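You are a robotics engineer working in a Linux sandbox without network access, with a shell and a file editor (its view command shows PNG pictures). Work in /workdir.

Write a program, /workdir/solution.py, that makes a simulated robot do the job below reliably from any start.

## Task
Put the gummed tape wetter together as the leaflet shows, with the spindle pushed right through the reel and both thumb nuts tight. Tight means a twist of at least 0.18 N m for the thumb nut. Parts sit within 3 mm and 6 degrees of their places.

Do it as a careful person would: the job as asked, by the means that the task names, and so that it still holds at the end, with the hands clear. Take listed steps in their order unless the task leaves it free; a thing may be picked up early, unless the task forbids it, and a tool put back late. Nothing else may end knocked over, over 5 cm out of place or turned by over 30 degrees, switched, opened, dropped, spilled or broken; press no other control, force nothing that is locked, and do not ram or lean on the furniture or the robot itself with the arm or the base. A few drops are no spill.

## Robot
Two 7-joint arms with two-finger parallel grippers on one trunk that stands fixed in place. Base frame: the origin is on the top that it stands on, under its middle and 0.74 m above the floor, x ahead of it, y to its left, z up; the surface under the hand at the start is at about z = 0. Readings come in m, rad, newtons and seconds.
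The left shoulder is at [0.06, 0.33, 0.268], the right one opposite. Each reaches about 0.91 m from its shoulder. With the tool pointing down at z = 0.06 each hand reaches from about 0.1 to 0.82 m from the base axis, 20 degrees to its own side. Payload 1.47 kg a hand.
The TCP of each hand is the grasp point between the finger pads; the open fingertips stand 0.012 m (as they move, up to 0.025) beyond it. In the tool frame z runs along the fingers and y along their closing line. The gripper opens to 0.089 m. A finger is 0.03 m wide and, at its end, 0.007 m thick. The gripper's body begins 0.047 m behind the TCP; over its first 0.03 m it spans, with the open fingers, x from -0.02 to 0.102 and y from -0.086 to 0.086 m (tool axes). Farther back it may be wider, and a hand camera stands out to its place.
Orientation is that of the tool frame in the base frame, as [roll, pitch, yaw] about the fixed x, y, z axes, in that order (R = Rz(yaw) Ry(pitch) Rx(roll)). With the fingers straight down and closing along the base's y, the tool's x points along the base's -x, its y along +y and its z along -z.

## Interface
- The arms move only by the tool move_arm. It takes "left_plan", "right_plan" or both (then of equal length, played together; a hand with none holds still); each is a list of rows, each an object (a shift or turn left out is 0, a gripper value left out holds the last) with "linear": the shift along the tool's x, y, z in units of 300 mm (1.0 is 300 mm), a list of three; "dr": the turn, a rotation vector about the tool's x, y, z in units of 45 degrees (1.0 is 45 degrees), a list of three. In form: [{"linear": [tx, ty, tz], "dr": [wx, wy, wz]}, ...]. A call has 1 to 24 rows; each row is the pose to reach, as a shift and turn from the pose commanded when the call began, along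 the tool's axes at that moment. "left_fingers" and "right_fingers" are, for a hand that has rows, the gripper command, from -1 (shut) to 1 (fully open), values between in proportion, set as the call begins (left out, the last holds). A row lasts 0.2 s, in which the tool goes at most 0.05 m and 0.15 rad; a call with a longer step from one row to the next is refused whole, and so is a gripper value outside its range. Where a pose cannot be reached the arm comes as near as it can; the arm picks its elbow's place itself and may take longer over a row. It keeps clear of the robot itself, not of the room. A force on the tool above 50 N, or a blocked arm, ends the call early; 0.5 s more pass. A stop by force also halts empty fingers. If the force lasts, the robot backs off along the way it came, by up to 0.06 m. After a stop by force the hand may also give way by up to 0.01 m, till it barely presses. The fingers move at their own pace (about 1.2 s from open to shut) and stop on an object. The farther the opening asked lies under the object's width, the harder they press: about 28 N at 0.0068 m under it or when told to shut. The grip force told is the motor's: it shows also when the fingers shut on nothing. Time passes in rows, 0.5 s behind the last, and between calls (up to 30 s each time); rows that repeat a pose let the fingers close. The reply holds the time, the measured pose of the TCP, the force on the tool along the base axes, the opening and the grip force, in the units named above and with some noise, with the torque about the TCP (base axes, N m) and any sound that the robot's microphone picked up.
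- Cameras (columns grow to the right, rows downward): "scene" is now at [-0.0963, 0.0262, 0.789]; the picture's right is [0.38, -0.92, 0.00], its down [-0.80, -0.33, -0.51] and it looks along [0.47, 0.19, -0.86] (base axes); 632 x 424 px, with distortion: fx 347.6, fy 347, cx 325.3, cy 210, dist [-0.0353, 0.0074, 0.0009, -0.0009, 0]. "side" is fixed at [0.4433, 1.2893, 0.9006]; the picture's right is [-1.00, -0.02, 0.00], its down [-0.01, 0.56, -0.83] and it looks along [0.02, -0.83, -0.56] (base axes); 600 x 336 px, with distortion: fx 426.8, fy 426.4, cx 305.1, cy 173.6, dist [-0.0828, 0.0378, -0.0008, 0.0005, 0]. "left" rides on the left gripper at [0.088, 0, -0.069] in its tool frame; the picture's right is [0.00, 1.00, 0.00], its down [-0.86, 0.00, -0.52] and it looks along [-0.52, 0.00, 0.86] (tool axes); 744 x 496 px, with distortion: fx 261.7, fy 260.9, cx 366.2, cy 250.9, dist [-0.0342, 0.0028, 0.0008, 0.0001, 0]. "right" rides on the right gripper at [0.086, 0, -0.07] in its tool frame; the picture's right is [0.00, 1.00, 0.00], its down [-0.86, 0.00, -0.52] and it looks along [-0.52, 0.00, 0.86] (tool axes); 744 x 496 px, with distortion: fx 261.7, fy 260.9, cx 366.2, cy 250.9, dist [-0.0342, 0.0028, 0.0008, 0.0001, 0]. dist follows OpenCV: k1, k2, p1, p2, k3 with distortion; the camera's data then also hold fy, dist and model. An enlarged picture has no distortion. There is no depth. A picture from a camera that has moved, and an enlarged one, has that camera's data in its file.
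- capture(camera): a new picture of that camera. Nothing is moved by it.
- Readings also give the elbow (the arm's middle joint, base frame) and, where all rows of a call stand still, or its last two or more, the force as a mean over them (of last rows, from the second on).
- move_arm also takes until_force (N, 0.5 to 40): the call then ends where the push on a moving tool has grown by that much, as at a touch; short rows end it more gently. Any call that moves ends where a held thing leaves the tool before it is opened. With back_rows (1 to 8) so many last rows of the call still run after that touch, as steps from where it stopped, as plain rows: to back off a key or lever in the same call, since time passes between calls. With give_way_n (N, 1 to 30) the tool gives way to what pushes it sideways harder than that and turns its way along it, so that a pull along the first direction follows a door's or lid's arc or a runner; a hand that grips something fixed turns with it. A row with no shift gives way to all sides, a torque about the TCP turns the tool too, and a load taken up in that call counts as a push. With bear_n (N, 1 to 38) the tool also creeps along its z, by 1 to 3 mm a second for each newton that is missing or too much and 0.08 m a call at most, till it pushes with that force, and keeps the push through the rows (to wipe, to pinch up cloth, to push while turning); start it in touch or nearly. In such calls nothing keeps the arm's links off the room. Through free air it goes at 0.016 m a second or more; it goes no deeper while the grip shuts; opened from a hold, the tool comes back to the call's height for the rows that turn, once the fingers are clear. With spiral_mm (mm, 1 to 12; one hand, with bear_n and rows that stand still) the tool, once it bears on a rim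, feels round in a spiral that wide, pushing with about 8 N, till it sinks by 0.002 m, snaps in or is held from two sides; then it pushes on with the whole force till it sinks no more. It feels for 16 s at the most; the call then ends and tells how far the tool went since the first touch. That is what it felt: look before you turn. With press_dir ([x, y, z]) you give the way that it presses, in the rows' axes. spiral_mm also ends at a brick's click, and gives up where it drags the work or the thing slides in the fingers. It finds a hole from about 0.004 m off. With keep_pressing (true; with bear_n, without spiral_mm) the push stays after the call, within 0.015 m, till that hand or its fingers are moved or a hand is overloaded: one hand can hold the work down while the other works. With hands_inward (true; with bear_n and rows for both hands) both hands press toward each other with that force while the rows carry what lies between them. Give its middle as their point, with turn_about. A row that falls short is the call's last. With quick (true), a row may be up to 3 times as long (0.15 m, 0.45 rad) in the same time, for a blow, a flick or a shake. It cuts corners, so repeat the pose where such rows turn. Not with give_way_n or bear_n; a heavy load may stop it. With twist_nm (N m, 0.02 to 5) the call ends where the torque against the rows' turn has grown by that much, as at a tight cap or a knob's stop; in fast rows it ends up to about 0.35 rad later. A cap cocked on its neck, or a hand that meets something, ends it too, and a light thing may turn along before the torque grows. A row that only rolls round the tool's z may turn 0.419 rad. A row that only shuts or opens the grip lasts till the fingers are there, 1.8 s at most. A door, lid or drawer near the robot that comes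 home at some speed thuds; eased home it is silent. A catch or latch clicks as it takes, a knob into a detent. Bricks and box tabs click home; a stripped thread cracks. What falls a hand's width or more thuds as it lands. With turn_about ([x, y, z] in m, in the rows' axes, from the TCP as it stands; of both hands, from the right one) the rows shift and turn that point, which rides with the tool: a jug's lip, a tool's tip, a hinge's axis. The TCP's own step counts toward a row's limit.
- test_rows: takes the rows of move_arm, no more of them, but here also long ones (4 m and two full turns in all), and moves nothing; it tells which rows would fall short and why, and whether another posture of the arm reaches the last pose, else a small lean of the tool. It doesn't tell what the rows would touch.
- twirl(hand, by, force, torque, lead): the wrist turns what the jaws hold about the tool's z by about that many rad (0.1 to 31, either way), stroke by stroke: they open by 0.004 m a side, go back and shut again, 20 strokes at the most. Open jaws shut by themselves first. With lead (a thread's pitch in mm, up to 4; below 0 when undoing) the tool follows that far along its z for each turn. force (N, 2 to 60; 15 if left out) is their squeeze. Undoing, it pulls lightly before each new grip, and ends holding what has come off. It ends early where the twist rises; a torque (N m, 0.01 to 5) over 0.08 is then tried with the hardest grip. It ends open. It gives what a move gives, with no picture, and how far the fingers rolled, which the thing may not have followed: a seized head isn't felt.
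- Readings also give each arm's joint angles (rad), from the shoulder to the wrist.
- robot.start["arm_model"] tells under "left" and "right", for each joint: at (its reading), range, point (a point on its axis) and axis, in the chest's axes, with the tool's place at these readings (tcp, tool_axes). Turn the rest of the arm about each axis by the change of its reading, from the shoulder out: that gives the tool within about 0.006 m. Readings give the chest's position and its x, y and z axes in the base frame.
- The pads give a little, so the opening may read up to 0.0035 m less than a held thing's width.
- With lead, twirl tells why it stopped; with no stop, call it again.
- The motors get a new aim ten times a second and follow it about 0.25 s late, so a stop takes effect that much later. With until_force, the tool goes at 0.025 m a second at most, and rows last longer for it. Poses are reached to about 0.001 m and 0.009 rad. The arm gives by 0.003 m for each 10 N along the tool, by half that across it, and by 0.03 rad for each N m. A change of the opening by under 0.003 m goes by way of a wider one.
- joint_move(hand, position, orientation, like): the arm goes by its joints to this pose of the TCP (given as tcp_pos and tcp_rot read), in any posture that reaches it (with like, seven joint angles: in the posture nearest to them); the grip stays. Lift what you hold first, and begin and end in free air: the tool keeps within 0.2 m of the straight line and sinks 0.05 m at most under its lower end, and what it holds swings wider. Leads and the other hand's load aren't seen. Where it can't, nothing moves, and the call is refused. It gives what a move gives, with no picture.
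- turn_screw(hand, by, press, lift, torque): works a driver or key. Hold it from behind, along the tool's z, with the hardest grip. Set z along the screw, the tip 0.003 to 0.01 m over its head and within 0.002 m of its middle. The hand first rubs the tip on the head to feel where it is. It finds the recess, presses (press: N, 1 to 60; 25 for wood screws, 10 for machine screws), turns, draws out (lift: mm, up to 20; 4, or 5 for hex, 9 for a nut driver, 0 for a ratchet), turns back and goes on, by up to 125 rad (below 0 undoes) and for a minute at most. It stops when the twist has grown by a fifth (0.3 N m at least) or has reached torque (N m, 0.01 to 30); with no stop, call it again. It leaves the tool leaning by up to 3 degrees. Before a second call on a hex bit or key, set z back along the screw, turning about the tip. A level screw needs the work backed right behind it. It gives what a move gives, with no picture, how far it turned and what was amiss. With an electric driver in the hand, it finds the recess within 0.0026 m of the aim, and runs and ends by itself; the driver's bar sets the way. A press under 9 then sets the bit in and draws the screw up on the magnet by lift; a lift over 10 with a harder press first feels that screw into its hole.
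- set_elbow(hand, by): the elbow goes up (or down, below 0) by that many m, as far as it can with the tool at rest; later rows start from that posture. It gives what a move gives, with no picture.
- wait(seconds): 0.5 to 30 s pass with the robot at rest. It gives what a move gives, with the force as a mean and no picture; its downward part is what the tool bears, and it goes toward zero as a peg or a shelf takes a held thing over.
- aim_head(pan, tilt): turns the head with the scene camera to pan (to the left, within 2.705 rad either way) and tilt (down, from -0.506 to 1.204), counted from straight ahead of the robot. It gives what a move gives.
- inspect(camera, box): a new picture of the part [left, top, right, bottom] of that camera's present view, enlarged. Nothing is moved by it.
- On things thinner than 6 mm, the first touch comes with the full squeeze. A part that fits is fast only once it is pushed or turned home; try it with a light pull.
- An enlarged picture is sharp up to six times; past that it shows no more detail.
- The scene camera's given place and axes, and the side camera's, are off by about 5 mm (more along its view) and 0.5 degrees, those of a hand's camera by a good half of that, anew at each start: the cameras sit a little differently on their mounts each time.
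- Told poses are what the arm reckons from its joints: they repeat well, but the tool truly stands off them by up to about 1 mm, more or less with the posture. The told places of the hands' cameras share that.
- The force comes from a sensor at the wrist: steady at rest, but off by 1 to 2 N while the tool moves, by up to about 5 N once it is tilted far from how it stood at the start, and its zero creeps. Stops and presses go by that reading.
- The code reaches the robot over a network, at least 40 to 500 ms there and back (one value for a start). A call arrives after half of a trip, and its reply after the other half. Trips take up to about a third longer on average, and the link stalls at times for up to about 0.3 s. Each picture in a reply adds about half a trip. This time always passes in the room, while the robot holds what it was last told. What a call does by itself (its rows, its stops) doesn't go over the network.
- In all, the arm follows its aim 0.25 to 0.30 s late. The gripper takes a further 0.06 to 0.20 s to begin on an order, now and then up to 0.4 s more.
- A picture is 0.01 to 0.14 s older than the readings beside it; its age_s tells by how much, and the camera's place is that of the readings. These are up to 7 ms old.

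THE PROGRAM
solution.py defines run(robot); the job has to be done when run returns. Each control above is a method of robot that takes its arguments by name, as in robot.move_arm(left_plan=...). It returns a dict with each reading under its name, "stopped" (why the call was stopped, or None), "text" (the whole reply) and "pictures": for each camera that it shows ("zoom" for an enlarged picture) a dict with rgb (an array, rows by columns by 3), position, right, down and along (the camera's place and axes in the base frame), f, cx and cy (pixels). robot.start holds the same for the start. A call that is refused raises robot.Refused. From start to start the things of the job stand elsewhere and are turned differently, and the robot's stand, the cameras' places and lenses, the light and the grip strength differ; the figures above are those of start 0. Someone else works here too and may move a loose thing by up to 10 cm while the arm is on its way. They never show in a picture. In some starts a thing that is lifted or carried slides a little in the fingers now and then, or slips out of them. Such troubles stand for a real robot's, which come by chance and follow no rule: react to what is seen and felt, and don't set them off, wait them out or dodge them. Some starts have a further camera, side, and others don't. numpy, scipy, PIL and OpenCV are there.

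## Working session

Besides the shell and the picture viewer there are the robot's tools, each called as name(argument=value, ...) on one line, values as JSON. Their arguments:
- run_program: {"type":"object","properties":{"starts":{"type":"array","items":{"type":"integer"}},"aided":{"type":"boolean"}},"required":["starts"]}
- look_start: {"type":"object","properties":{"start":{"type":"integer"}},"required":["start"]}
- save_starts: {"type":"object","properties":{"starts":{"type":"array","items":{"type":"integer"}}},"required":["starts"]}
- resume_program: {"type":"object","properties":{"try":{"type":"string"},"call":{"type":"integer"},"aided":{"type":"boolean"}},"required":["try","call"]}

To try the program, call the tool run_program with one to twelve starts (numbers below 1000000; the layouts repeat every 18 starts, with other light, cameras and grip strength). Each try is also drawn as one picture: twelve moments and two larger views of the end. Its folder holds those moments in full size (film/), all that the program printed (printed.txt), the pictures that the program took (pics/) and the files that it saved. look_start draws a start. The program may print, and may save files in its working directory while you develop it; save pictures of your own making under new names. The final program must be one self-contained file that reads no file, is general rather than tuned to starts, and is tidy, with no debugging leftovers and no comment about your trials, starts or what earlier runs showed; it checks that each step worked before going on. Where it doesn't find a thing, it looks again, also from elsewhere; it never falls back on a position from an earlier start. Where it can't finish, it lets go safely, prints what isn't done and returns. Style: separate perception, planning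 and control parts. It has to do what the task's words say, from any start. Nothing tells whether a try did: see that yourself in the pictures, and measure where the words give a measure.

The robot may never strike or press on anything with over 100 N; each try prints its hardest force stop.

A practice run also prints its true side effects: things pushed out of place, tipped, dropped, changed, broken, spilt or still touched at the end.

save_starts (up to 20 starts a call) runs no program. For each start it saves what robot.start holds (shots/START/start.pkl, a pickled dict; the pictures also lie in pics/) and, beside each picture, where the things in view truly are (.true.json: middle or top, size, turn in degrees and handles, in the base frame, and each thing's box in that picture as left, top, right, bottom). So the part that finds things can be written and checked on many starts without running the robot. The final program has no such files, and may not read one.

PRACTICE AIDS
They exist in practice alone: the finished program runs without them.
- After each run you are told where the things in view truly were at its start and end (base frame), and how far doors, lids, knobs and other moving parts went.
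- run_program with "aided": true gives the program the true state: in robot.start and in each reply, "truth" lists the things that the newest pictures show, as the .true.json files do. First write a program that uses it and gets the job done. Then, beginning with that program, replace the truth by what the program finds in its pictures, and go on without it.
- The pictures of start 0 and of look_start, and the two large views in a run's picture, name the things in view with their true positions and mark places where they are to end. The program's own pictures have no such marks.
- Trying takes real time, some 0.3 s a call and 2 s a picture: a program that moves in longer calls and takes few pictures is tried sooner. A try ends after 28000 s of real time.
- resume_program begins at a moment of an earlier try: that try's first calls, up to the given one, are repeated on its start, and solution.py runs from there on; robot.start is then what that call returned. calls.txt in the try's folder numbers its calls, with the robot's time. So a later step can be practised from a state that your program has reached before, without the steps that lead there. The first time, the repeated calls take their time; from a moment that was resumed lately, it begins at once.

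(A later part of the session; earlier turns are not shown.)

```bash
cd /workdir; tail -n +85 tmp/layouts.txt | sed 's/\[0\.[0-9]*, 0\.[0-9]*, 0\.[0-9]*\] \(-\?[0-9.]* [0-9]*\)$/\1/' | awk '/^---/{print; next} {printf "%s;", $0} /wetting/{print ""}' | sed 's/  */ /g'
cat > solution.py <<'EOF'
import numpy as np
def run(robot):
    row={"linear":[0,0,0],"dr":[0,0,0]}
    n=8
    robot.move_arm(left_plan=[{"linear":[0,0.8*(i+1)/n,0]} for i in range(n)], right_plan=[{"linear":[0,-0.6*(i+1)/n,0]} for i in range(n)])
    robot.aim_head(pan=0.0,tilt=0.8)
    r=robot.capture(camera="scene")
    print(r["text"])
    r=robot.inspect(camera="scene",box=[230,140,390,270])
    print(r["text"], r["pictures"]["zoom"]["rgb"].shape, {k:v for k,v in r["pictures"]["zoom"].items() if k!="rgb"})
EOF
```

```text
 thumb nut [0.374, -0.416, 0.008] -173.0 0; thumb nut [0.428, -0.305, 0.008] 173.0 0; water trough [0.357, -0.339, 0.011] -161.0 0; wetting roller [0.753, -0.294, 0.02] -70.0 0;
--- 6 [0.4621, -0.0266, 0.3046] [0.3596, -0.5302, 0.3447] [-0.367, 1.051] [-0.0, 0.0, 0.268] ['scene', 'right', 'left', 'side']
 guide roller [0.579, -0.395, 0.031] -45.0 6; guide roller [0.66, -0.476, 0.031] -45.0 6; gummed tape reel [0.147, 0.146, 0.068] -22.0 1; leaflet [0.521, -0.082, 0.133] -38.0 0; pressure roller [0.735, -0.457, 0.012] 55.0 0; reel holder [0.171, 0.137, 0.02] -22.0 0; reel spindle [0.124, -0.015, 0.013] -105.0 0; roller rack [0.594, -0.41, 0.018] -45.0 0; tape wetter frame [0.346, -0.218, 0.048] -37.0 0; tear bar [0.204, -0.428, 0.005] 41.0 0; thumb nut [0.351, -0.486, 0.008] 153.0 0; thumb nut [0.48, -0.432, 0.008] -122.0 0; water trough [0.157, -0.211, 0.011] -2.0 0; wetting roller [0.244, -0.43, 0.024] -77.0 18;
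--- 7 [0.3792, 0.5167, 0.2982] [0.4629, 0.0028, 0.3563] [0.674, 1.133] [-0.0, 0.0, 0.268] ['scene', 'right', 'left', 'side']
 guide roller [0.054, -0.088, 0.031] -146.0 6; guide roller [0.149, -0.023, 0.031] -146.0 6; gummed tape reel [0.58, 0.559, 0.068] -110.0 1; leaflet [0.611, 0.03, 0.133] -136.0 0; pressure roller [0.14, 0.201, 0.012] 91.0 0; reel holder [0.571, 0.534, 0.02] -110.0 0; reel spindle [0.419, 0.62, 0.013] -50.0 134; tape wetter frame [0.4, 0.202, 0.048] -135.0 0; tear bar [0.182, 0.274, 0.005] 16.0 0; thumb nut [0.224, 0.083, 0.008] -27.0 0; thumb nut [0.246, 0.223, 0.008] 172.0 0; water trough [0.346, 0.324, 0.011] 43.0 0; wetting roller [0.429, 0.082, 0.02] 87.0 0;
--- 8 [0.4627, -0.0133, 0.285] [0.4302, -0.4549, 0.3704] [-0.586, 1.016] [0.0001, 0.0001, 0.268] ['scene', 'right', 'left', 'side']
 guide roller [0.572, -0.481, 0.031] -25.0 6; guide roller [0.676, -0.53, 0.031] -25.0 6; gummed tape reel [0.194, 0.089, 0.068] -45.0 1; leaflet [0.659, -0.072, 0.133] -56.0 0; pressure roller [0.308, -0.452, 0.012] -151.0 1; reel holder [0.212, 0.071, 0.02] -45.0 0; reel spindle [0.367, 0.083, 0.013] 175.0 0; roller rack [0.591, -0.49, 0.018] -25.0 0; tape wetter frame [0.304, -0.275, 0.048] 37.0 0; tear bar [0.538, -0.233, 0.005] 94.0 0; thumb nut [0.382, -0.399, 0.008] -70.0 0; thumb nut [0.485, -0.38, 0.008] -148.0 0; water trough [0.183, -0.155, 0.011] -135.0 0; wetting roller [0.773, -0.423, 0.02] -106.0 0;
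--- 9 [0.4055, 0.4338, 0.3603] [0.4623, -0.0214, 0.313] [0.255, 1.077] [0.0001, -0.0001, 0.2679] ['scene', 'right', 'left', 'side']
 guide roller [0.055, -0.167, 0.031] -157.0 6; guide roller [0.161, -0.122, 0.031] -157.0 6; gummed tape reel [0.714, 0.355, 0.068] -142.0 1; leaflet [0.602, -0.059, 0.133] -135.0 0; pressure roller [0.222, 0.083, 0.012] 159.0 98; reel spindle [0.512, 0.359, 0.013] 63.0 0; tape wetter frame [0.364, 0.123, 0.048] 43.0 0; tear bar [0.186, 0.289, 0.005] -173.0 0; thumb nut [0.148, 0.116, 0.008] -16.0 0; thumb nut [0.213, 0.197, 0.008] -26.0 0; water trough [0.534, 0.111, 0.011] -90.0 0; wetting roller [0.342, -0.103, 0.02] -119.0 0;
--- 10 [0.4318, 0.4235, 0.2744] [0.39, -0.0335, 0.3339] [0.162, 1.065] [0.0001, -0.0001, 0.2679] ['scene', 'right', 'left', 'side']
 guide roller [0.09, -0.094, 0.031] -135.0 6; guide roller [0.171, -0.013, 0.031] -135.0 6; gummed tape reel [0.573, 0.484, 0.068] -100.0 1; leaflet [0.605, 0.028, 0.133] -134.0 0; pressure roller [0.139, 0.136, 0.012] 35.0 0; reel holder [0.568, 0.459, 0.02] -100.0 0; reel spindle [0.673, 0.328, 0.013] 76.0 0; roller rack [0.156, -0.028, 0.018] -135.0 0; tape wetter frame [0.43, 0.147, 0.048] -132.0 0; tear bar [0.19, 0.197, 0.005] 139.0 0; thumb nut [0.093, 0.059, 0.008] 53.0 0; thumb nut [0.254, 0.14, 0.008] -161.0 0; water trough [0.334, 0.383, 0.011] 99.0 0; wetting roller [0.263, -0.074, 0.02] 112.0 0;
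--- 11 [0.384, -0.077, 0.3343] [0.387, -0.5392, 0.3619] [-0.173, 0.995] [0.0001, 0.0002, 0.268] ['scene', 'right', 'left', 'side']
 guide roller [0.595, -0.427, 0.031] -56.0 6; guide roller [0.66, -0.522, 0.031] -56.0 6; gummed tape reel [0.191, 0.103, 0.068] -48.0 1; leaflet [0.611, 0.018, 0.133] -46.0 0; pressure roller [0.752, -0.38, 0.012] -135.0 0; reel holder [0.208, 0.083, 0.02] -48.0 0; reel spindle [0.161, -0.147, 0.013] 122.0 0; roller rack [0.608, -0.445, 0.018] -56.0 0; tape wetter frame [0.389, -0.196, 0.048] -42.0 0; tear bar [0.262, -0.253, 0.005] -54.0 0; thumb nut [0.273, -0.332, 0.008] -80.0 0; thumb nut [0.429, -0.464, 0.008] 108.0 0; water trough [0.46, -0.068, 0.011] 33.0 0; wetting roller [0.753, -0.563, 0.02] 104.0 0;
--- 12 [0.3275, 0.2152, 0.3665] [0.5347, -0.0226, 0.274] [0.108, 1.073] [0.0002, -0.0001, 0.2679] ['scene', 'right', 'left', 'side']
 guide roller [0.097, -0.082, 0.031] -133.0 6; guide roller [0.175, 0.002, 0.031] -133.0 6; gummed tape reel [0.642, 0.508, 0.068] -115.0 1; leaflet [0.579, -0.002, 0.133] -135.0 0; pressure roller [0.109, 0.184, 0.012] -36.0 0; reel spindle [0.515, 0.171, 0.013] -92.0 0; tape wetter frame [0.341, 0.167, 0.048] -44.0 0; tear bar [0.28, -0.06, 0.005] 33.0 0; thumb nut [0.131, 0.085, 0.008] -105.0 0; thumb nut [0.216, 0.139, 0.008] 55.0 0; water trough [0.465, 0.4, 0.011] 70.0 0; wetting roller [0.204, -0.142, 0.02] 69.0 0;
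--- 13 [0.4002, 0.4064, 0.2755] [0.3184, 0.0342, 0.3771] [0.173, 1.012] [-0.0001, -0.0, 0.268] ['scene', 'right', 'left', 'side']
 guide roller [0.126, -0.085, 0.031] -131.0 6; guide roller [0.201, 0.001, 0.031] -131.0 6; gummed tape reel [0.735, 0.396, 0.068] -105.0 1; leaflet [0.628, -0.034, 0.133] -135.0 0; pressure roller [0.325, -0.066, 0.012] 160.0 0; reel holder [0.728, 0.371, 0.02] -105.0 0; reel spindle [0.664, 0.241, 0.013] -149.0 0; roller rack [0.187, -0.015, 0.018] -131.0 0; tape wetter frame [0.443, 0.183, 0.048] -135.0 0; tear bar [0.343, 0.264, 0.005] 26.0 0; thumb nut [0.115, 0.117, 0.008] 39.0 0; thumb nut [0.237, 0.166, 0.008] -146.0 0; water trough [0.535, 0.435, 0.011] 10.0 0; wetting roller [0.156, 0.266, 0.02] 131.0 0;
--- 14 [0.4124, 0.5006, 0.3584] [0.4625, -0.0262, 0.2955] [0.089, 1.049] [-0.0001, 0.0001, 0.268] ['scene', 'right', 'left', 'side']
 guide roller [0.099, -0.173, 0.031] -130.0 6; guide roller [0.172, -0.084, 0.031] -130.0 6; gummed tape reel [0.696, 0.334, 0.068] -155.0 1; leaflet [0.574, -0.06, 0.133] -131.0 0; pressure roller [0.287, -0.096, 0.012] -19.0 0; reel spindle [0.447, 0.415, 0.013] 71.0 0; roller rack [0.158, -0.101, 0.018] -130.0 0; tape wetter frame [0.447, 0.113, 0.048] 34.0 0; tear bar [0.307, 0.346, 0.005] 141.0 0; thumb nut [0.186, 0.051, 0.008] -6.0 0; thumb nut [0.233, 0.08, 0.008] 75.0 0; water trough [0.271, 0.165, 0.011] -38.0 0; wetting roller [0.097, -0.036, 0.02] -49.0 0;
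--- 15 [0.4129, 0.5235, 0.2986] [0.3916, 0.0, 0.3809] [0.339, 1.089] [-0.0002, 0.0001, 0.2679] ['scene', 'right', 'left', 'side']
 guide roller [0.223, -0.146, 0.031] -132.0 6; guide roller [0.299, -0.06, 0.031] -132.0 6; gummed tape reel [0.734, 0.403, 0.068] -146.0 1; leaflet [0.593, 0.001, 0.133] -135.0 0; pressure roller [0.054, -0.173, 0.012] -7.0 0; reel holder [0.713, 0.389, 0.02] -146.0 0; reel spindle [0.699, 0.255, 0.013] 64.0 172; roller rack [0.285, -0.076, 0.018] -132.0 0; tape wetter frame [0.411, 0.223, 0.048] -131.0 0; tear bar [0.349, 0.393, 0.005] -175.0 0; thumb nut [0.142, 0.157, 0.008] 164.0 0; thumb nut [0.163, -0.008, 0.008] 153.0 0; water trough [0.535, 0.456, 0.011] 66.0 0; wetting roller [0.221, 0.279, 0.02] 6.0 0;
--- 16 [0.3784, 0.2664, 0.3569] [0.4962, -0.0399, 0.3441] [-0.115, 1.065] [0.0001, -0.0001, 0.2679] ['scene', 'right', 'left', 'side']
 guide roller [0.272, -0.169, 0.031] -133.0 6; guide roller [0.351, -0.085, 0.031] -133.0 6; gummed tape reel [0.731, 0.324, 0.068] -109.0 1; leaflet [0.593, -0.07, 0.133] -135.0 0; pressure roller [0.218, 0.13, 0.012] -15.0 0; reel spindle [0.617, 0.357, 0.013] 136.0 81; roller rack [0.336, -0.1, 0.018] -133.0 0; tape wetter frame [0.408, 0.142, 0.048] -136.0 0; tear bar [0.283, 0.191, 0.005] -116.0 0; thumb nut [0.162, 0.046, 0.008] -174.0 0; thumb nut [0.182, 0.294, 0.008] 6.0 0; water trough [0.377, 0.334, 0.011] 128.0 0; wetting roller [0.172, -0.255, 0.02] 7.0 0;
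--- 17 [0.3769, 0.1066, 0.2916] [0.3488, -0.1788, 0.3552] [-0.126, 1.072] [0.0001, -0.0001, 0.2681] ['scene', 'right', 'left', 'side']
 guide roller [0.389, -0.343, 0.031] -88.0 6; guide roller [0.393, -0.457, 0.031] -88.0 6; gummed tape reel [0.41, 0.336, 0.068] -71.0 1; leaflet [0.662, -0.021, 0.133] -92.0 0; pressure roller [0.5, -0.126, 0.012] -170.0 0; reel holder [0.418, 0.312, 0.02] -71.0 0; reel spindle [0.495, 0.304, 0.016] 101.0 5; roller rack [0.39, -0.364, 0.018] -88.0 0; tape wetter frame [0.265, 0.09, 0.048] 167.0 0; tear bar [0.304, -0.093, 0.005] 169.0 0; thumb nut [0.177, -0.173, 0.008] 108.0 0; thumb nut [0.343, -0.2, 0.008] -68.0 0; water trough [0.25, 0.279, 0.011] 107.0 0; wetting roller [0.489, -0.248, 0.02] 67.0 0;
```

run_program(starts=[17])

```text
start 17: the program ran to its end; ended at 4 s after 4 calls; force stops 0; side effects: none; picture: runs/002_start17/film.png
truly, at the start (base frame, m): tape wetter frame middle [0.265, 0.09, 0.048], turned 167.0 degrees; gummed tape reel middle [0.41, 0.336, 0.068], turned -71.0 degrees; reel spindle middle [0.495, 0.304, 0.016], turned 101.0 degrees; water trough middle [0.25, 0.279, 0.011], turned 107.0 degrees; wetting roller middle [0.489, -0.248, 0.02], turned 67.0 degrees; guide roller middle [0.389, -0.343, 0.031], turned -88.0 degrees; pressure roller middle [0.5, -0.126, 0.012], turned -170.0 degrees; guide roller middle [0.393, -0.457, 0.031], turned -88.0 degrees; tear bar middle [0.304, -0.093, 0.005], turned 169.0 degrees; thumb nut middle [0.177, -0.173, 0.008], turned 108.0 degrees; thumb nut middle [0.343, -0.2, 0.008], turned -68.0 degrees; reel holder middle [0.418, 0.312, 0.02], turned -71.0 degrees; leaflet middle [0.662, -0.021, 0.133], turned -92.0 degrees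; roller rack middle [0.39, -0.364, 0.018], turned -88.0 degrees
truly, at the end (base frame, m): tape wetter frame middle [0.265, 0.09, 0.048], turned 167.0 degrees; gummed tape reel middle [0.41, 0.336, 0.068], turned -71.0 degrees; reel spindle middle [0.495, 0.304, 0.016], turned 101.0 degrees; water trough middle [0.25, 0.279, 0.011], turned 107.0 degrees; wetting roller middle [0.489, -0.248, 0.02], turned 67.0 degrees; guide roller middle [0.389, -0.343, 0.031], turned -88.0 degrees; pressure roller middle [0.5, -0.126, 0.012], turned -170.0 degrees; guide roller middle [0.393, -0.457, 0.031], turned -88.0 degrees; tear bar middle [0.304, -0.093, 0.005], turned 169.0 degrees; thumb nut middle [0.177, -0.173, 0.008], turned 108.0 degrees; thumb nut middle [0.343, -0.2, 0.008], turned -68.0 degrees; reel holder middle [0.418, 0.312, 0.02], turned -71.0 degrees; roller rack middle [0.39, -0.364, 0.018], turned -88.0 degrees
taken
3.22 times; it has an f, cx and cy of its own (421, 632, 3) {'position': array([-0.0769, -0.    ,  0.8071]), 'right': array([-4.e-04, -1.e+00,  0.e+00]), 'down': array([-7.183e-01,  3.000e-04, -6.957e-01]), 'along': array([ 6.957e-01, -3.000e-04, -7.183e-01]), 'f': 851.1, 'cx': 365.4, 'cy': 227.1, 'age_s': 0.03}
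```

```bash
cd /workdir; ls -R runs/002_start17; cat runs/002_start17/calls.txt
```

```text
runs/002_start17:
calls.txt
film
film.png
pics
printed.txt
solution.py

runs/002_start17/film:
00_0s.png
01_0s.png
02_0s.png
03_4s.png
04_4s.png
05_4s.png
06_4s.png
07_4s.png
08_4s.png
09_4s.png
10_4s.png
11_4s.png

runs/002_start17/pics:
000_left.json
000_left.png
000_right.json
000_right.png
000_scene.json
000_scene.png
000_side.json
000_side.png
003_scene.json
003_scene.png
004_zoom.json
004_zoom.png
1 2.2 s move_arm
2 3.4 s aim_head
3 3.5 s capture
4 3.6 s inspect
```

View /workdir/runs/002_start17/pics/004_zoom.png

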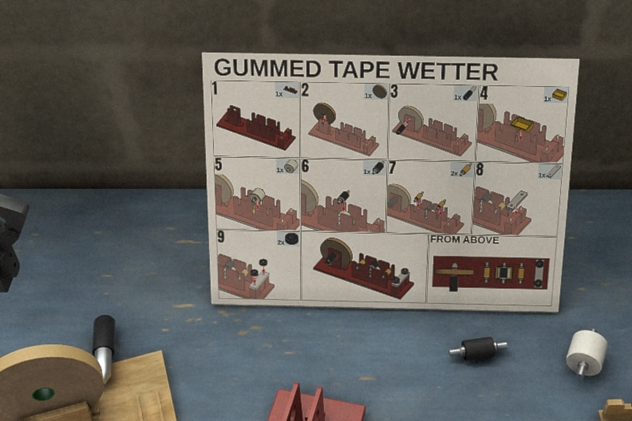

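View /workdir/runs/002_start17/film.png

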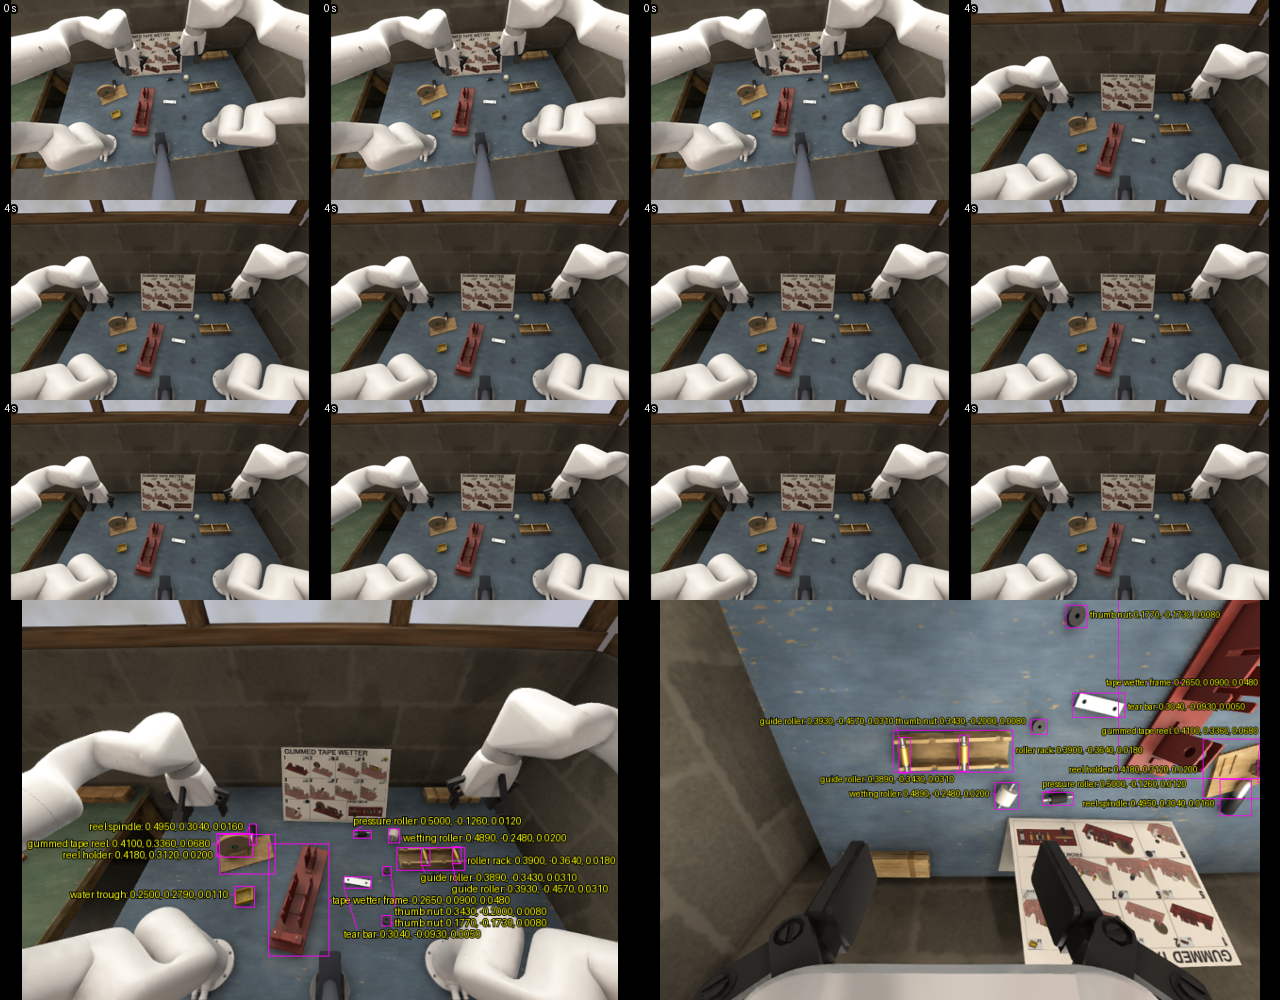

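```bash
cd /workdir; mkdir -p dev; cat > dev/x_base.py <<'EOF'
import numpy as np, cv2
from scipy.spatial.transform import Rotation as Rot
def R_of(rpy): return Rot.from_euler('xyz',rpy).as_matrix()
def rpy_of(R): return Rot.from_matrix(R).as_euler('xyz').tolist()
def Rz(a): return Rot.from_rotvec([0,0,a]).as_matrix()
def Rv(v): return Rot.from_rotvec(v).as_matrix()
DOWN=np.diag([-1.,1,-1])
CAM_P=np.array([0.087,0,-0.07])
CAM_R=np.array([[0,1,0],[-0.8557,0,-0.5176],[-0.5176,0,0.8557]]).T
class Bot:
    def __init__(s,robot):
        s.r=robot; s.last=robot.start
    def pose(s,h): return np.array(s.last[h+'_tcp_pos']),R_of(s.last[h+'_tcp_rot'])
    def call(s,name,**k):
        r=getattr(s.r,name)(**k)
        if 'left_tcp_pos' in r: s.last=r
        return r
    def move(s,h,p,R=None,step=0.045,rstep=0.14,fingers=None,**kw):
        p0,R0=s.pose(h)
        if R is None: R=R0
        d=R0.T@(np.array(p)-p0); w=Rot.from_matrix(R0.T@R).as_rotvec()
        n=int(max(1,np.ceil(np.linalg.norm(d)/step),np.ceil(np.linalg.norm(w)/rstep)))
        m=min(n,24)
        rows=[{"linear":(d*(i+1)/n/0.3).tolist(),"dr":(w*(i+1)/n/(np.pi/4)).tolist()} for i in range(m)]
        k={h+'_plan':rows}; k.update(kw)
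        if fingers is not None: k[h+'_fingers']=fingers
        r=s.call('move_arm',**k)
        if r['stopped']: print('STOP',r['stopped'])
        if n>m and not r['stopped']: return s.move(h,p,R,step,rstep,**kw)
        return r
    def zoom_at(s,cam,P,half,pic):
        u=project(pic,np.array([P],float))[0]
        H,W=pic['rgb'].shape[:2]
        hw=half; hh=half*H/W
        x=np.clip(u[0],hw,W-hw); y=np.clip(u[1],hh,H-hh)
        return s.r.inspect(camera=cam,box=[int(x-hw),int(y-hh),int(x+hw),int(y+hh)])
def project(c,P):
    Q=(np.asarray(P,float)-c['position'])@np.array([c['right'],c['down'],c['along']]).T
    x=Q[...,0]/Q[...,2]; y=Q[...,1]/Q[...,2]
    if 'dist' in c:
        k1,k2,p1,p2,k3=c['dist']; r2=x*x+y*y; g=1+k1*r2+k2*r2*r2+k3*r2**3
        x,y=x*g+2*p1*x*y+p2*(r2+2*x*x),y*g+p1*(r2+2*y*y)+2*p2*x*y
    return np.stack([c['f']*x+c['cx'],c.get('fy',c['f'])*y+c['cy']],-1)
EOF
cat dev/x_base.py > solution.py; cat >> solution.py <<'EOF'
def run(robot):
    b=Bot(robot)
    r=b.move('right',[0.35,-0.35,0.35])
    print(r['text'], r['pictures'].keys())
    R=Rv([0,-0.3,0])@DOWN
    cam=np.array([0.40,-0.02,0.40])
    r=b.move('left',cam-R@CAM_P,R)
    print(r['text'])
    pic=robot.capture(camera='left')['pictures']['left']
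    c,s=np.cos(np.radians(-92)),np.sin(np.radians(-92))
    ex=np.array([c,s,0]); 
    for v,xx in ((0.195,0.665),(0.115,0.625),(0.04,0.585)):
        for u in (-0.105,0.105):
            b.zoom_at('left',np.array([xx,-0.021,v])+ex*u,85,pic)
EOF
```

```text
(no output)
```

run_program(starts=[17])

```text
start 17: the program ran to its end; ended at 5 s after 9 calls; force stops 0; side effects: none; picture: runs/003_start17/film.png
truly, at the start (base frame, m): tape wetter frame middle [0.265, 0.09, 0.048], turned 167.0 degrees; gummed tape reel middle [0.41, 0.336, 0.068], turned -71.0 degrees; reel spindle middle [0.495, 0.304, 0.016], turned 101.0 degrees; water trough middle [0.25, 0.279, 0.011], turned 107.0 degrees; wetting roller middle [0.489, -0.248, 0.02], turned 67.0 degrees; guide roller middle [0.389, -0.343, 0.031], turned -88.0 degrees; pressure roller middle [0.5, -0.126, 0.012], turned -170.0 degrees; guide roller middle [0.393, -0.457, 0.031], turned -88.0 degrees; tear bar middle [0.304, -0.093, 0.005], turned 169.0 degrees; thumb nut middle [0.177, -0.173, 0.008], turned 108.0 degrees; thumb nut middle [0.343, -0.2, 0.008], turned -68.0 degrees; reel holder middle [0.418, 0.312, 0.02], turned -71.0 degrees; leaflet middle [0.662, -0.021, 0.133], turned -92.0 degrees; roller rack middle [0.39, -0.364, 0.018], turned -88.0 degrees
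truly, at the end (base frame, m): tape wetter frame middle [0.265, 0.09, 0.048], turned 167.0 degrees; gummed tape reel middle [0.41, 0.336, 0.068], turned -71.0 degrees; reel spindle middle [0.495, 0.304, 0.016], turned 101.0 degrees; water trough middle [0.25, 0.279, 0.011], turned 107.0 degrees; wetting roller middle [0.489, -0.248, 0.02], turned 67.0 degrees; guide roller middle [0.389, -0.343, 0.031], turned -88.0 degrees; pressure roller middle [0.5, -0.126, 0.012], turned -170.0 degrees; guide roller middle [0.393, -0.457, 0.031], turned -88.0 degrees; tear bar middle [0.304, -0.093, 0.005], turned 169.0 degrees; thumb nut middle [0.177, -0.173, 0.008], turned 108.0 degrees; thumb nut middle [0.343, -0.2, 0.008], turned -68.0 degrees; leaflet middle [0.662, -0.021, 0.133], turned -92.0 degrees; roller rack middle [0.39, -0.364, 0.018], turned -88.0 degrees
time: 2.2
left_tcp_pos: [0.377, 0.1066, 0.2915]
left_tcp_rot: [-3.142, 0.0, 3.141]
left_ft_force: [0.1, -0.1, 0.3]
left_ft_torque: [0.02, 0.02, 0.0]
left_grip_width: 0.0888
left_gripper_force: 0.0
left_joint angles: [0.873, -0.316, -0.225, 2.171, -0.072, 1.281, -2.463]
left_elbow: [0.0421, 0.37, 0.562]
right_tcp_pos: [0.3503, -0.3493, 0.351]
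right_tcp_rot: [3.14, 0.0, 3.14]
right_ft_force: [0.0, 0.2, 0.0]
right_ft_torque: [-0.04, 0.0, 0.0]
right_grip_width: 0.0888
right_gripper_force: 0.2
right_joint angles: [0.916, -0.848, -0.593, 2.218, -0.433, 1.667, -2.688]
right_elbow: [-0.0329, -0.4991, 0.4951]
right joints allow a turn about the tool's z of: [6.283, -1.396]
chest position: [0.0001, -0.0001, 0.2681]
chest axes: [[1.0, 0.0, 0.0], [0.0, 1.0, 0.0], [0.0, 0.0, 1.0]]
head pan, tilt: [-0.126, 1.072] dict_keys([])
time: 3.9
left_tcp_pos: [0.5038, -0.0205, 0.3591]
left_tcp_rot: [-3.141, 0.298, -3.138]
left_ft_force: [0.2, -0.5, 0.7]
left_ft_torque: [0.09, 0.06, 0.03]
left_grip_width: 0.0888
left_gripper_force: 0.1
left_joint angles: [0.89, 0.117, -0.155, 1.604, -0.195, 1.206, -2.351]
left_elbow: [0.12, 0.2689, 0.5532]
right_tcp_pos: [0.3503, -0.3495, 0.3509]
right_tcp_rot: [3.14, 0.0, 3.14]
right_ft_force: [0.1, -0.1, 0.1]
right_ft_torque: [0.03, 0.02, 0.0]
right_grip_width: 0.0888
right_gripper_force: 0.0
right_joint angles: [0.916, -0.848, -0.593, 2.218, -0.435, 1.667, -2.688]
right_elbow: [-0.0329, -0.4991, 0.4951]
left joints allow a turn about the tool's z of: [0.698, -5.411]
chest position: [0.0001, -0.0001, 0.2681]
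chest axes: [[1.0, -0.0001, 0.0], [0.0001, 1.0, 0.0], [0.0, 0.0, 1.0]]
head pan, tilt: [-0.126, 1.072]
```

```bash
cd /workdir; ls runs/003_start17/pics; cat > dev/mont.py <<'EOF'
import sys,cv2,numpy as np
# mont.py out cols [-r] [-s scale] files
a=sys.argv[1:]; out=a.pop(0); cols=int(a.pop(0)); rot=False; sc=1; gam=1
while a[0].startswith('-'):
    o=a.pop(0)
    if o=='-r': rot=True
    if o=='-s': sc=float(a.pop(0))
    if o=='-g': gam=float(a.pop(0))
ims=[cv2.imread(f) for f in a]
if rot: ims=[cv2.rotate(i,cv2.ROTATE_180) for i in ims]
H,W=ims[0].shape[:2]; H=int(H*sc); W=int(W*sc)
ims=[cv2.resize(i,(W,H),interpolation=cv2.INTER_AREA if sc<1 else cv2.INTER_CUBIC) for i in ims]
if gam!=1: ims=[(255*(i/255.)**gam).astype(np.uint8) for i in ims]
for i,f in zip(ims,a): cv2.putText(i,f.split('/')[-1][:-4],(4,14),0,0.45,(0,255,255),1)
while len(ims)%cols: ims.append(np.zeros_like(ims[0]))
cv2.imwrite(out,np.vstack([np.hstack(ims[i:i+cols]) for i in range(0,len(ims),cols)]))
EOF
python3 dev/mont.py tmp/a.png 2 -r runs/003_start17/pics/*zoom.png
```

```text
000_left.json
000_left.png
000_right.json
000_right.png
000_scene.json
000_scene.png
000_side.json
000_side.png
003_left.json
003_left.png
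004_zoom.json
004_zoom.png
005_zoom.json
005_zoom.png
006_zoom.json
006_zoom.png
007_zoom.json
007_zoom.png
008_zoom.json
008_zoom.png
009_zoom.json
009_zoom.png
```

View /workdir/tmp/a.png

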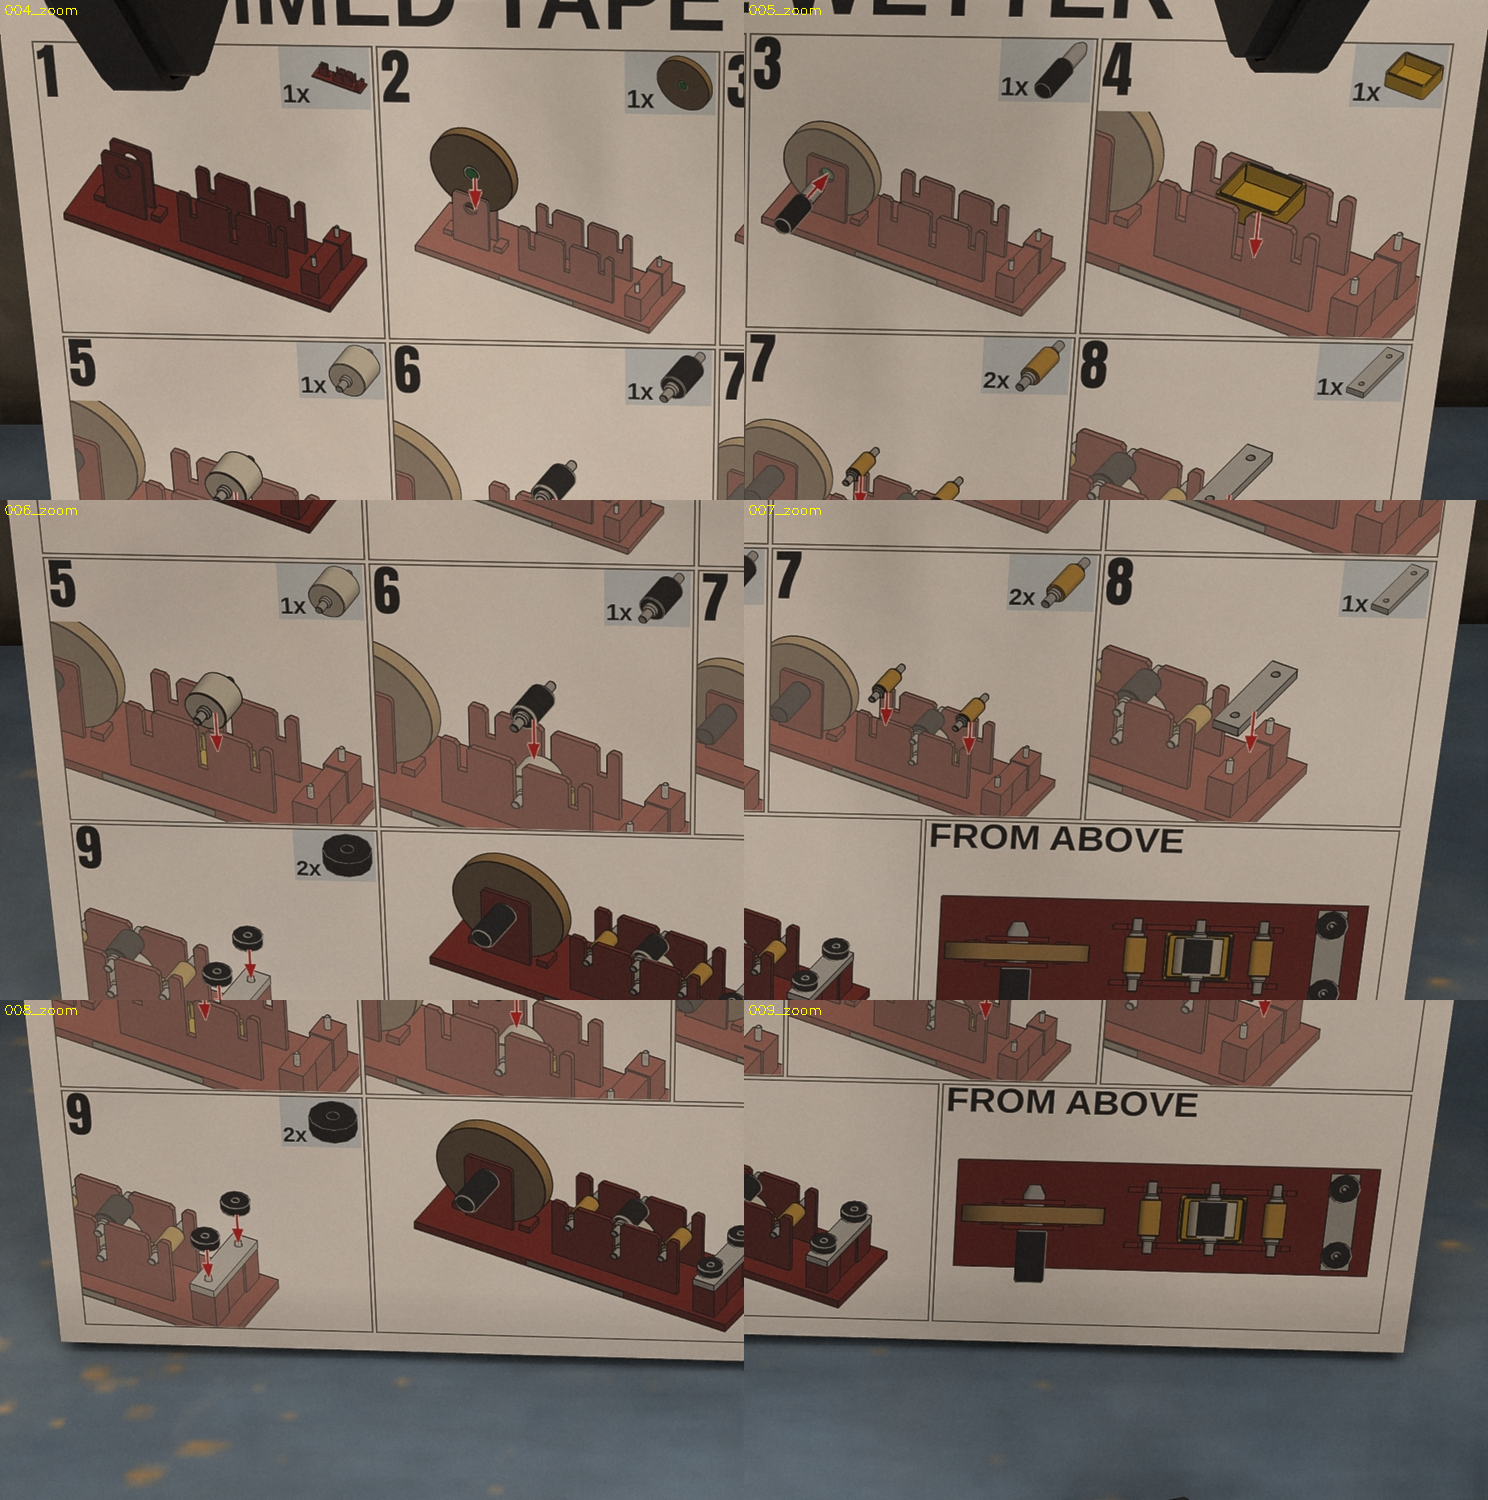

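```bash
cd /workdir; cat dev/x_base.py > solution.py; cat >> solution.py <<'EOF'
import json
def look(b,h,P,yaw,height,pitch=0.0,back=None,halves=(),pts=None):
    R=Rz(yaw)@Rv([0,pitch,0])@DOWN
    fw=Rz(yaw)@np.array([1.,0,0])
    if back is None: back=0.0
    cam=np.array(P)+np.array([0,0,height])-fw*back
    r=b.move(h,cam-R@CAM_P,R)
    print('err',np.round(b.pose(h)[0]-(cam-R@CAM_P),4))
    pic=b.r.capture(camera=h)['pictures'][h]
    for Q,half in zip(pts or [P]*len(halves),halves): b.zoom_at(h,Q,half,pic)
def run(robot):
    b=Bot(robot)
    print(json.dumps(robot.start['truth']))
    b.move('right',[0.35,-0.35,0.35])
    F=np.array([0.265,0.09,0]); Rf=Rz(np.radians(167))
    fp=lambda x,y,z: F+Rf@np.array([x,y,z])
    a=np.radians(167-180)
    for x in (-0.115,0.035,0.145):
        look(b,'left',fp(x,0,0.04),a,0.22,0.0,0.0,halves=(110,))
    for yaw in (a-np.pi/2,a+np.pi/2):
        look(b,'left',fp(0,0,0.04),yaw,0.2,0.0,0.15,halves=(85,85,85),pts=[fp(-0.115,0,0.05),fp(0.035,0,0.04),fp(0.135,0,0.03)])
    b.move('left',[0.35,0.25,0.3],DOWN)
    look(b,'left',[0.418,0.32,0.05],np.radians(19),0.2,0,0.16,halves=(120,))
    look(b,'left',[0.418,0.32,0.05],np.radians(-71),0.25,0,0.08,halves=(120,))
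    look(b,'left',[0.495,0.304,0.016],np.radians(-71),0.25,0,0.0,halves=(70,))
    look(b,'left',[0.25,0.279,0.011],np.radians(17),0.2,0,0.0,halves=(62,))
    look(b,'left',[0.25,0.279,0.011],np.radians(-73),0.17,0,0.12,halves=(62,))
    b.move('left',[0.35,0.35,0.3],DOWN)
    look(b,'right',[0.489,-0.248,0.02],np.radians(67),0.2,0,0.0,halves=(62,))
    look(b,'right',[0.5,-0.126,0.012],np.radians(10),0.2,0,0.0,halves=(62,))
    look(b,'right',[0.304,-0.093,0.005],np.radians(-11),0.2,0,0.0,halves=(80,))
    look(b,'right',[0.304,-0.093,0.005],np.radians(-11),0.12,0,0.1,halves=(100,))
    look(b,'right',[0.343,-0.2,0.008],np.radians(0),0.12,0,0.0,halves=(62,))
    look(b,'right',[0.343,-0.2,0.008],np.radians(0),0.12,0,0.1,halves=(62,))
    look(b,'right',[0.39,-0.364,0.018],np.radians(2),0.2,0,0.0,halves=(170,62),pts=[[0.39,-0.364,0.018],[0.389,-0.343,0.031]])
    look(b,'right',[0.39,-0.364,0.018],np.radians(2),0.15,0,0.12,halves=(170,))
    print(json.dumps(b.last['truth']))
EOF
```

```text
(no output)
```

run_program(starts=[17], aided=true)

```text
start 17: the program ran to its end; ended at 51 s after 62 calls; force stops 0; side effects: none; picture: runs/004_start17/film.png
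truly, at the start (base frame, m): tape wetter frame middle [0.265, 0.09, 0.048], turned 167.0 degrees; gummed tape reel middle [0.41, 0.336, 0.068], turned -71.0 degrees; reel spindle middle [0.495, 0.304, 0.016], turned 101.0 degrees; water trough middle [0.25, 0.279, 0.011], turned 107.0 degrees; wetting roller middle [0.489, -0.248, 0.02], turned 67.0 degrees; guide roller middle [0.389, -0.343, 0.031], turned -88.0 degrees; pressure roller middle [0.5, -0.126, 0.012], turned -170.0 degrees; guide roller middle [0.393, -0.457, 0.031], turned -88.0 degrees; tear bar middle [0.304, -0.093, 0.005], turned 169.0 degrees; thumb nut middle [0.177, -0.173, 0.008], turned 108.0 degrees; thumb nut middle [0.343, -0.2, 0.008], turned -68.0 degrees; reel holder middle [0.418, 0.312, 0.02], turned -71.0 degrees; leaflet middle [0.662, -0.021, 0.133], turned -92.0 degrees; roller rack middle [0.39, -0.364, 0.018], turned -88.0 degrees
truly, at the end (base frame, m): tape wetter frame middle [0.265, 0.09, 0.048], turned 167.0 degrees; gummed tape reel middle [0.41, 0.336, 0.068], turned -71.0 degrees; reel spindle middle [0.495, 0.304, 0.016], turned 101.0 degrees; water trough middle [0.25, 0.279, 0.011], turned 107.0 degrees; wetting roller middle [0.489, -0.248, 0.02], turned 67.0 degrees; guide roller middle [0.389, -0.343, 0.031], turned -88.0 degrees; pressure roller middle [0.5, -0.126, 0.012], turned -170.0 degrees; guide roller middle [0.393, -0.457, 0.031], turned -88.0 degrees; tear bar middle [0.304, -0.093, 0.005], turned 169.0 degrees; thumb nut middle [0.177, -0.173, 0.008], turned 108.0 degrees; thumb nut middle [0.343, -0.2, 0.008], turned -68.0 degrees; roller rack middle [0.39, -0.364, 0.018], turned -88.0 degrees; reel holder middle [0.418, 0.312, 0.02], turned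 -71.0 degrees; taped trimmings bundle middle [0.71, -0.55, 0.016], turned -90.0 degrees
0008 -0.      0.0004]
err [ 0.0006  0.0006 -0.0001]
err [-0.0016 -0.0017 -0.0007]
err [0.0015 0.0019 0.0003]
err [-0.0006 -0.0002  0.0003]
err [-0.0027 -0.0011 -0.0018]
err [-0.0984  0.0819  0.0303]
err [-0.0003 -0.0001  0.0008]
err [ 0.0112 -0.0017  0.0034]
err [-0.0085 -0.0067  0.0063]
err [ 0.0004 -0.0001 -0.0004]
err [-0.0009  0.0005 -0.0004]
err [ 0.0012 -0.0004  0.0006]
err [-0.0002  0.0009  0.0008]
err [ 0.0002 -0.0006 -0.0007]
err [0.0004 0.0003 0.0004]
err [-0.0009  0.0005 -0.0003]
[{"name": "tape wetter frame", "centre": [0.265, 0.09, 0.048], "size": [0.35, 0.1, 0.096], "yaw": 167.0, "tilt": 0, "foot_top_z": [0.0, 0.096]}, {"name": "gummed tape reel", "centre": [0.41, 0.336, 0.068], "size": [0.12, 0.016, 0.12], "yaw": -71.0, "tilt": 1, "foot_top_z": [0.007, 0.129]}, {"name": "reel spindle", "centre": [0.495, 0.304, 0.016], "size": [0.025, 0.092, 0.025], "yaw": 101.0, "tilt": 5, "foot_top_z": [0.0, 0.032]}, {"name": "water trough", "centre": [0.25, 0.279, 0.011], "size": [0.056, 0.045, 0.022], "yaw": 107.0, "tilt": 0, "foot_top_z": [0.0, 0.022]}, {"name": "wetting roller", "centre": [0.489, -0.248, 0.02], "size": [0.04, 0.068, 0.04], "yaw": 67.0, "tilt": 0, "foot_top_z": [0.0, 0.04]}, {"name": "guide roller", "centre": [0.389, -0.343, 0.031], "size": [0.018, 0.068, 0.018], "yaw": -88.0, "tilt": 6, "foot_top_z": [0.021, 0.041]}, {"name": "pressure roller", "centre": [0.5, -0.126, 0.012], "size": [0.024, 0.068, 0.024], "yaw": -170.0, "tilt": 0, "foot_top_z": [0.0, 0.024]}, {"name": "guide roller", "centre": [0.393, -0.457, 0.031], "size": [0.018, 0.068, 0.018], "yaw": -88.0, "tilt": 6, "foot_top_z": [0.021, 0.041]}, {"name": "tear bar", "centre": [0.304, -0.093, 0.005], "size":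 [0.024, 0.09, 0.009], "yaw": 169.0, "tilt": 0, "foot_top_z": [0.0, 0.009]}, {"name": "thumb nut", "centre": [0.177, -0.173, 0.008], "size": [0.026, 0.026, 0.015], "yaw": 108.0, "tilt": 0, "foot_top_z": [0.0, 0.015]}, {"name": "thumb nut", "centre": [0.343, -0.2, 0.008], "size": [0.026, 0.026, 0.015], "yaw": -68.0, "tilt": 0, "foot_top_z": [0.0, 0.015]}, {"name": "roller rack", "centre": [0.39, -0.364, 0.018], "size": [0.225, 0.07, 0.036], "yaw": -88.0, "tilt": 0, "foot_top_z": [0.0, 0.036]}, {"name": "reel holder", "centre": [0.418, 0.312, 0.02], "size": [0.19, 0.11, 0.04], "yaw": -71.0, "tilt": 0, "foot_top_z": [0.0, 0.04]}, {"name": "taped trimmings bundle", "centre": [0.71, -0.55, 0.016], "size": [0.238, 0.073, 0.032], "yaw": -90.0, "tilt": 0, "foot_top_z": [0.0, 0.033]}]
```

```bash
cd /workdir; ls runs/004_start17/pics/*.png | xargs -n1 basename | tr '\n' ' '; grep -v '^\[' runs/004_start17/printed.txt | head -20; Z=($(ls runs/004_start17/pics/*zoom.png)); python3 dev/mont.py tmp/a.png 3 -r -g 0.7 -s 0.85 ${Z[@]:0:9}; python3 dev/mont.py tmp/b.png 3 -r -g 0.8 -s 0.85 ${Z[@]:9}
```

```text
000_left.png 000_right.png 000_scene.png 000_side.png 003_left.png 004_zoom.png 007_left.png 008_zoom.png 010_left.png 011_zoom.png 013_left.png 014_zoom.png 015_zoom.png 017_zoom.png 020_left.png 021_zoom.png 022_zoom.png 023_zoom.png 026_left.png 027_zoom.png 030_left.png 031_zoom.png 033_left.png 034_zoom.png 036_left.png 037_zoom.png 040_left.png 041_zoom.png 045_right.png 046_zoom.png 048_right.png 049_zoom.png 051_right.png 052_zoom.png 055_right.png 056_zoom.png 058_right.png 059_zoom.png 061_right.png 062_zoom.png 065_right.png 066_zoom.png 067_zoom.png 069_right.png 070_zoom.png err [ 0.0004  0.0001 -0.0002]
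err [-0.0008 -0.      0.0004]
err [ 0.0006  0.0006 -0.0001]
err [-0.0016 -0.0017 -0.0007]
err [0.0015 0.0019 0.0003]
err [-0.0006 -0.0002  0.0003]
err [-0.0027 -0.0011 -0.0018]
err [-0.0984  0.0819  0.0303]
err [-0.0003 -0.0001  0.0008]
err [ 0.0112 -0.0017  0.0034]
err [-0.0085 -0.0067  0.0063]
err [ 0.0004 -0.0001 -0.0004]
err [-0.0009  0.0005 -0.0004]
err [ 0.0012 -0.0004  0.0006]
err [-0.0002  0.0009  0.0008]
err [ 0.0002 -0.0006 -0.0007]
err [0.0004 0.0003 0.0004]
err [-0.0009  0.0005 -0.0003]
```

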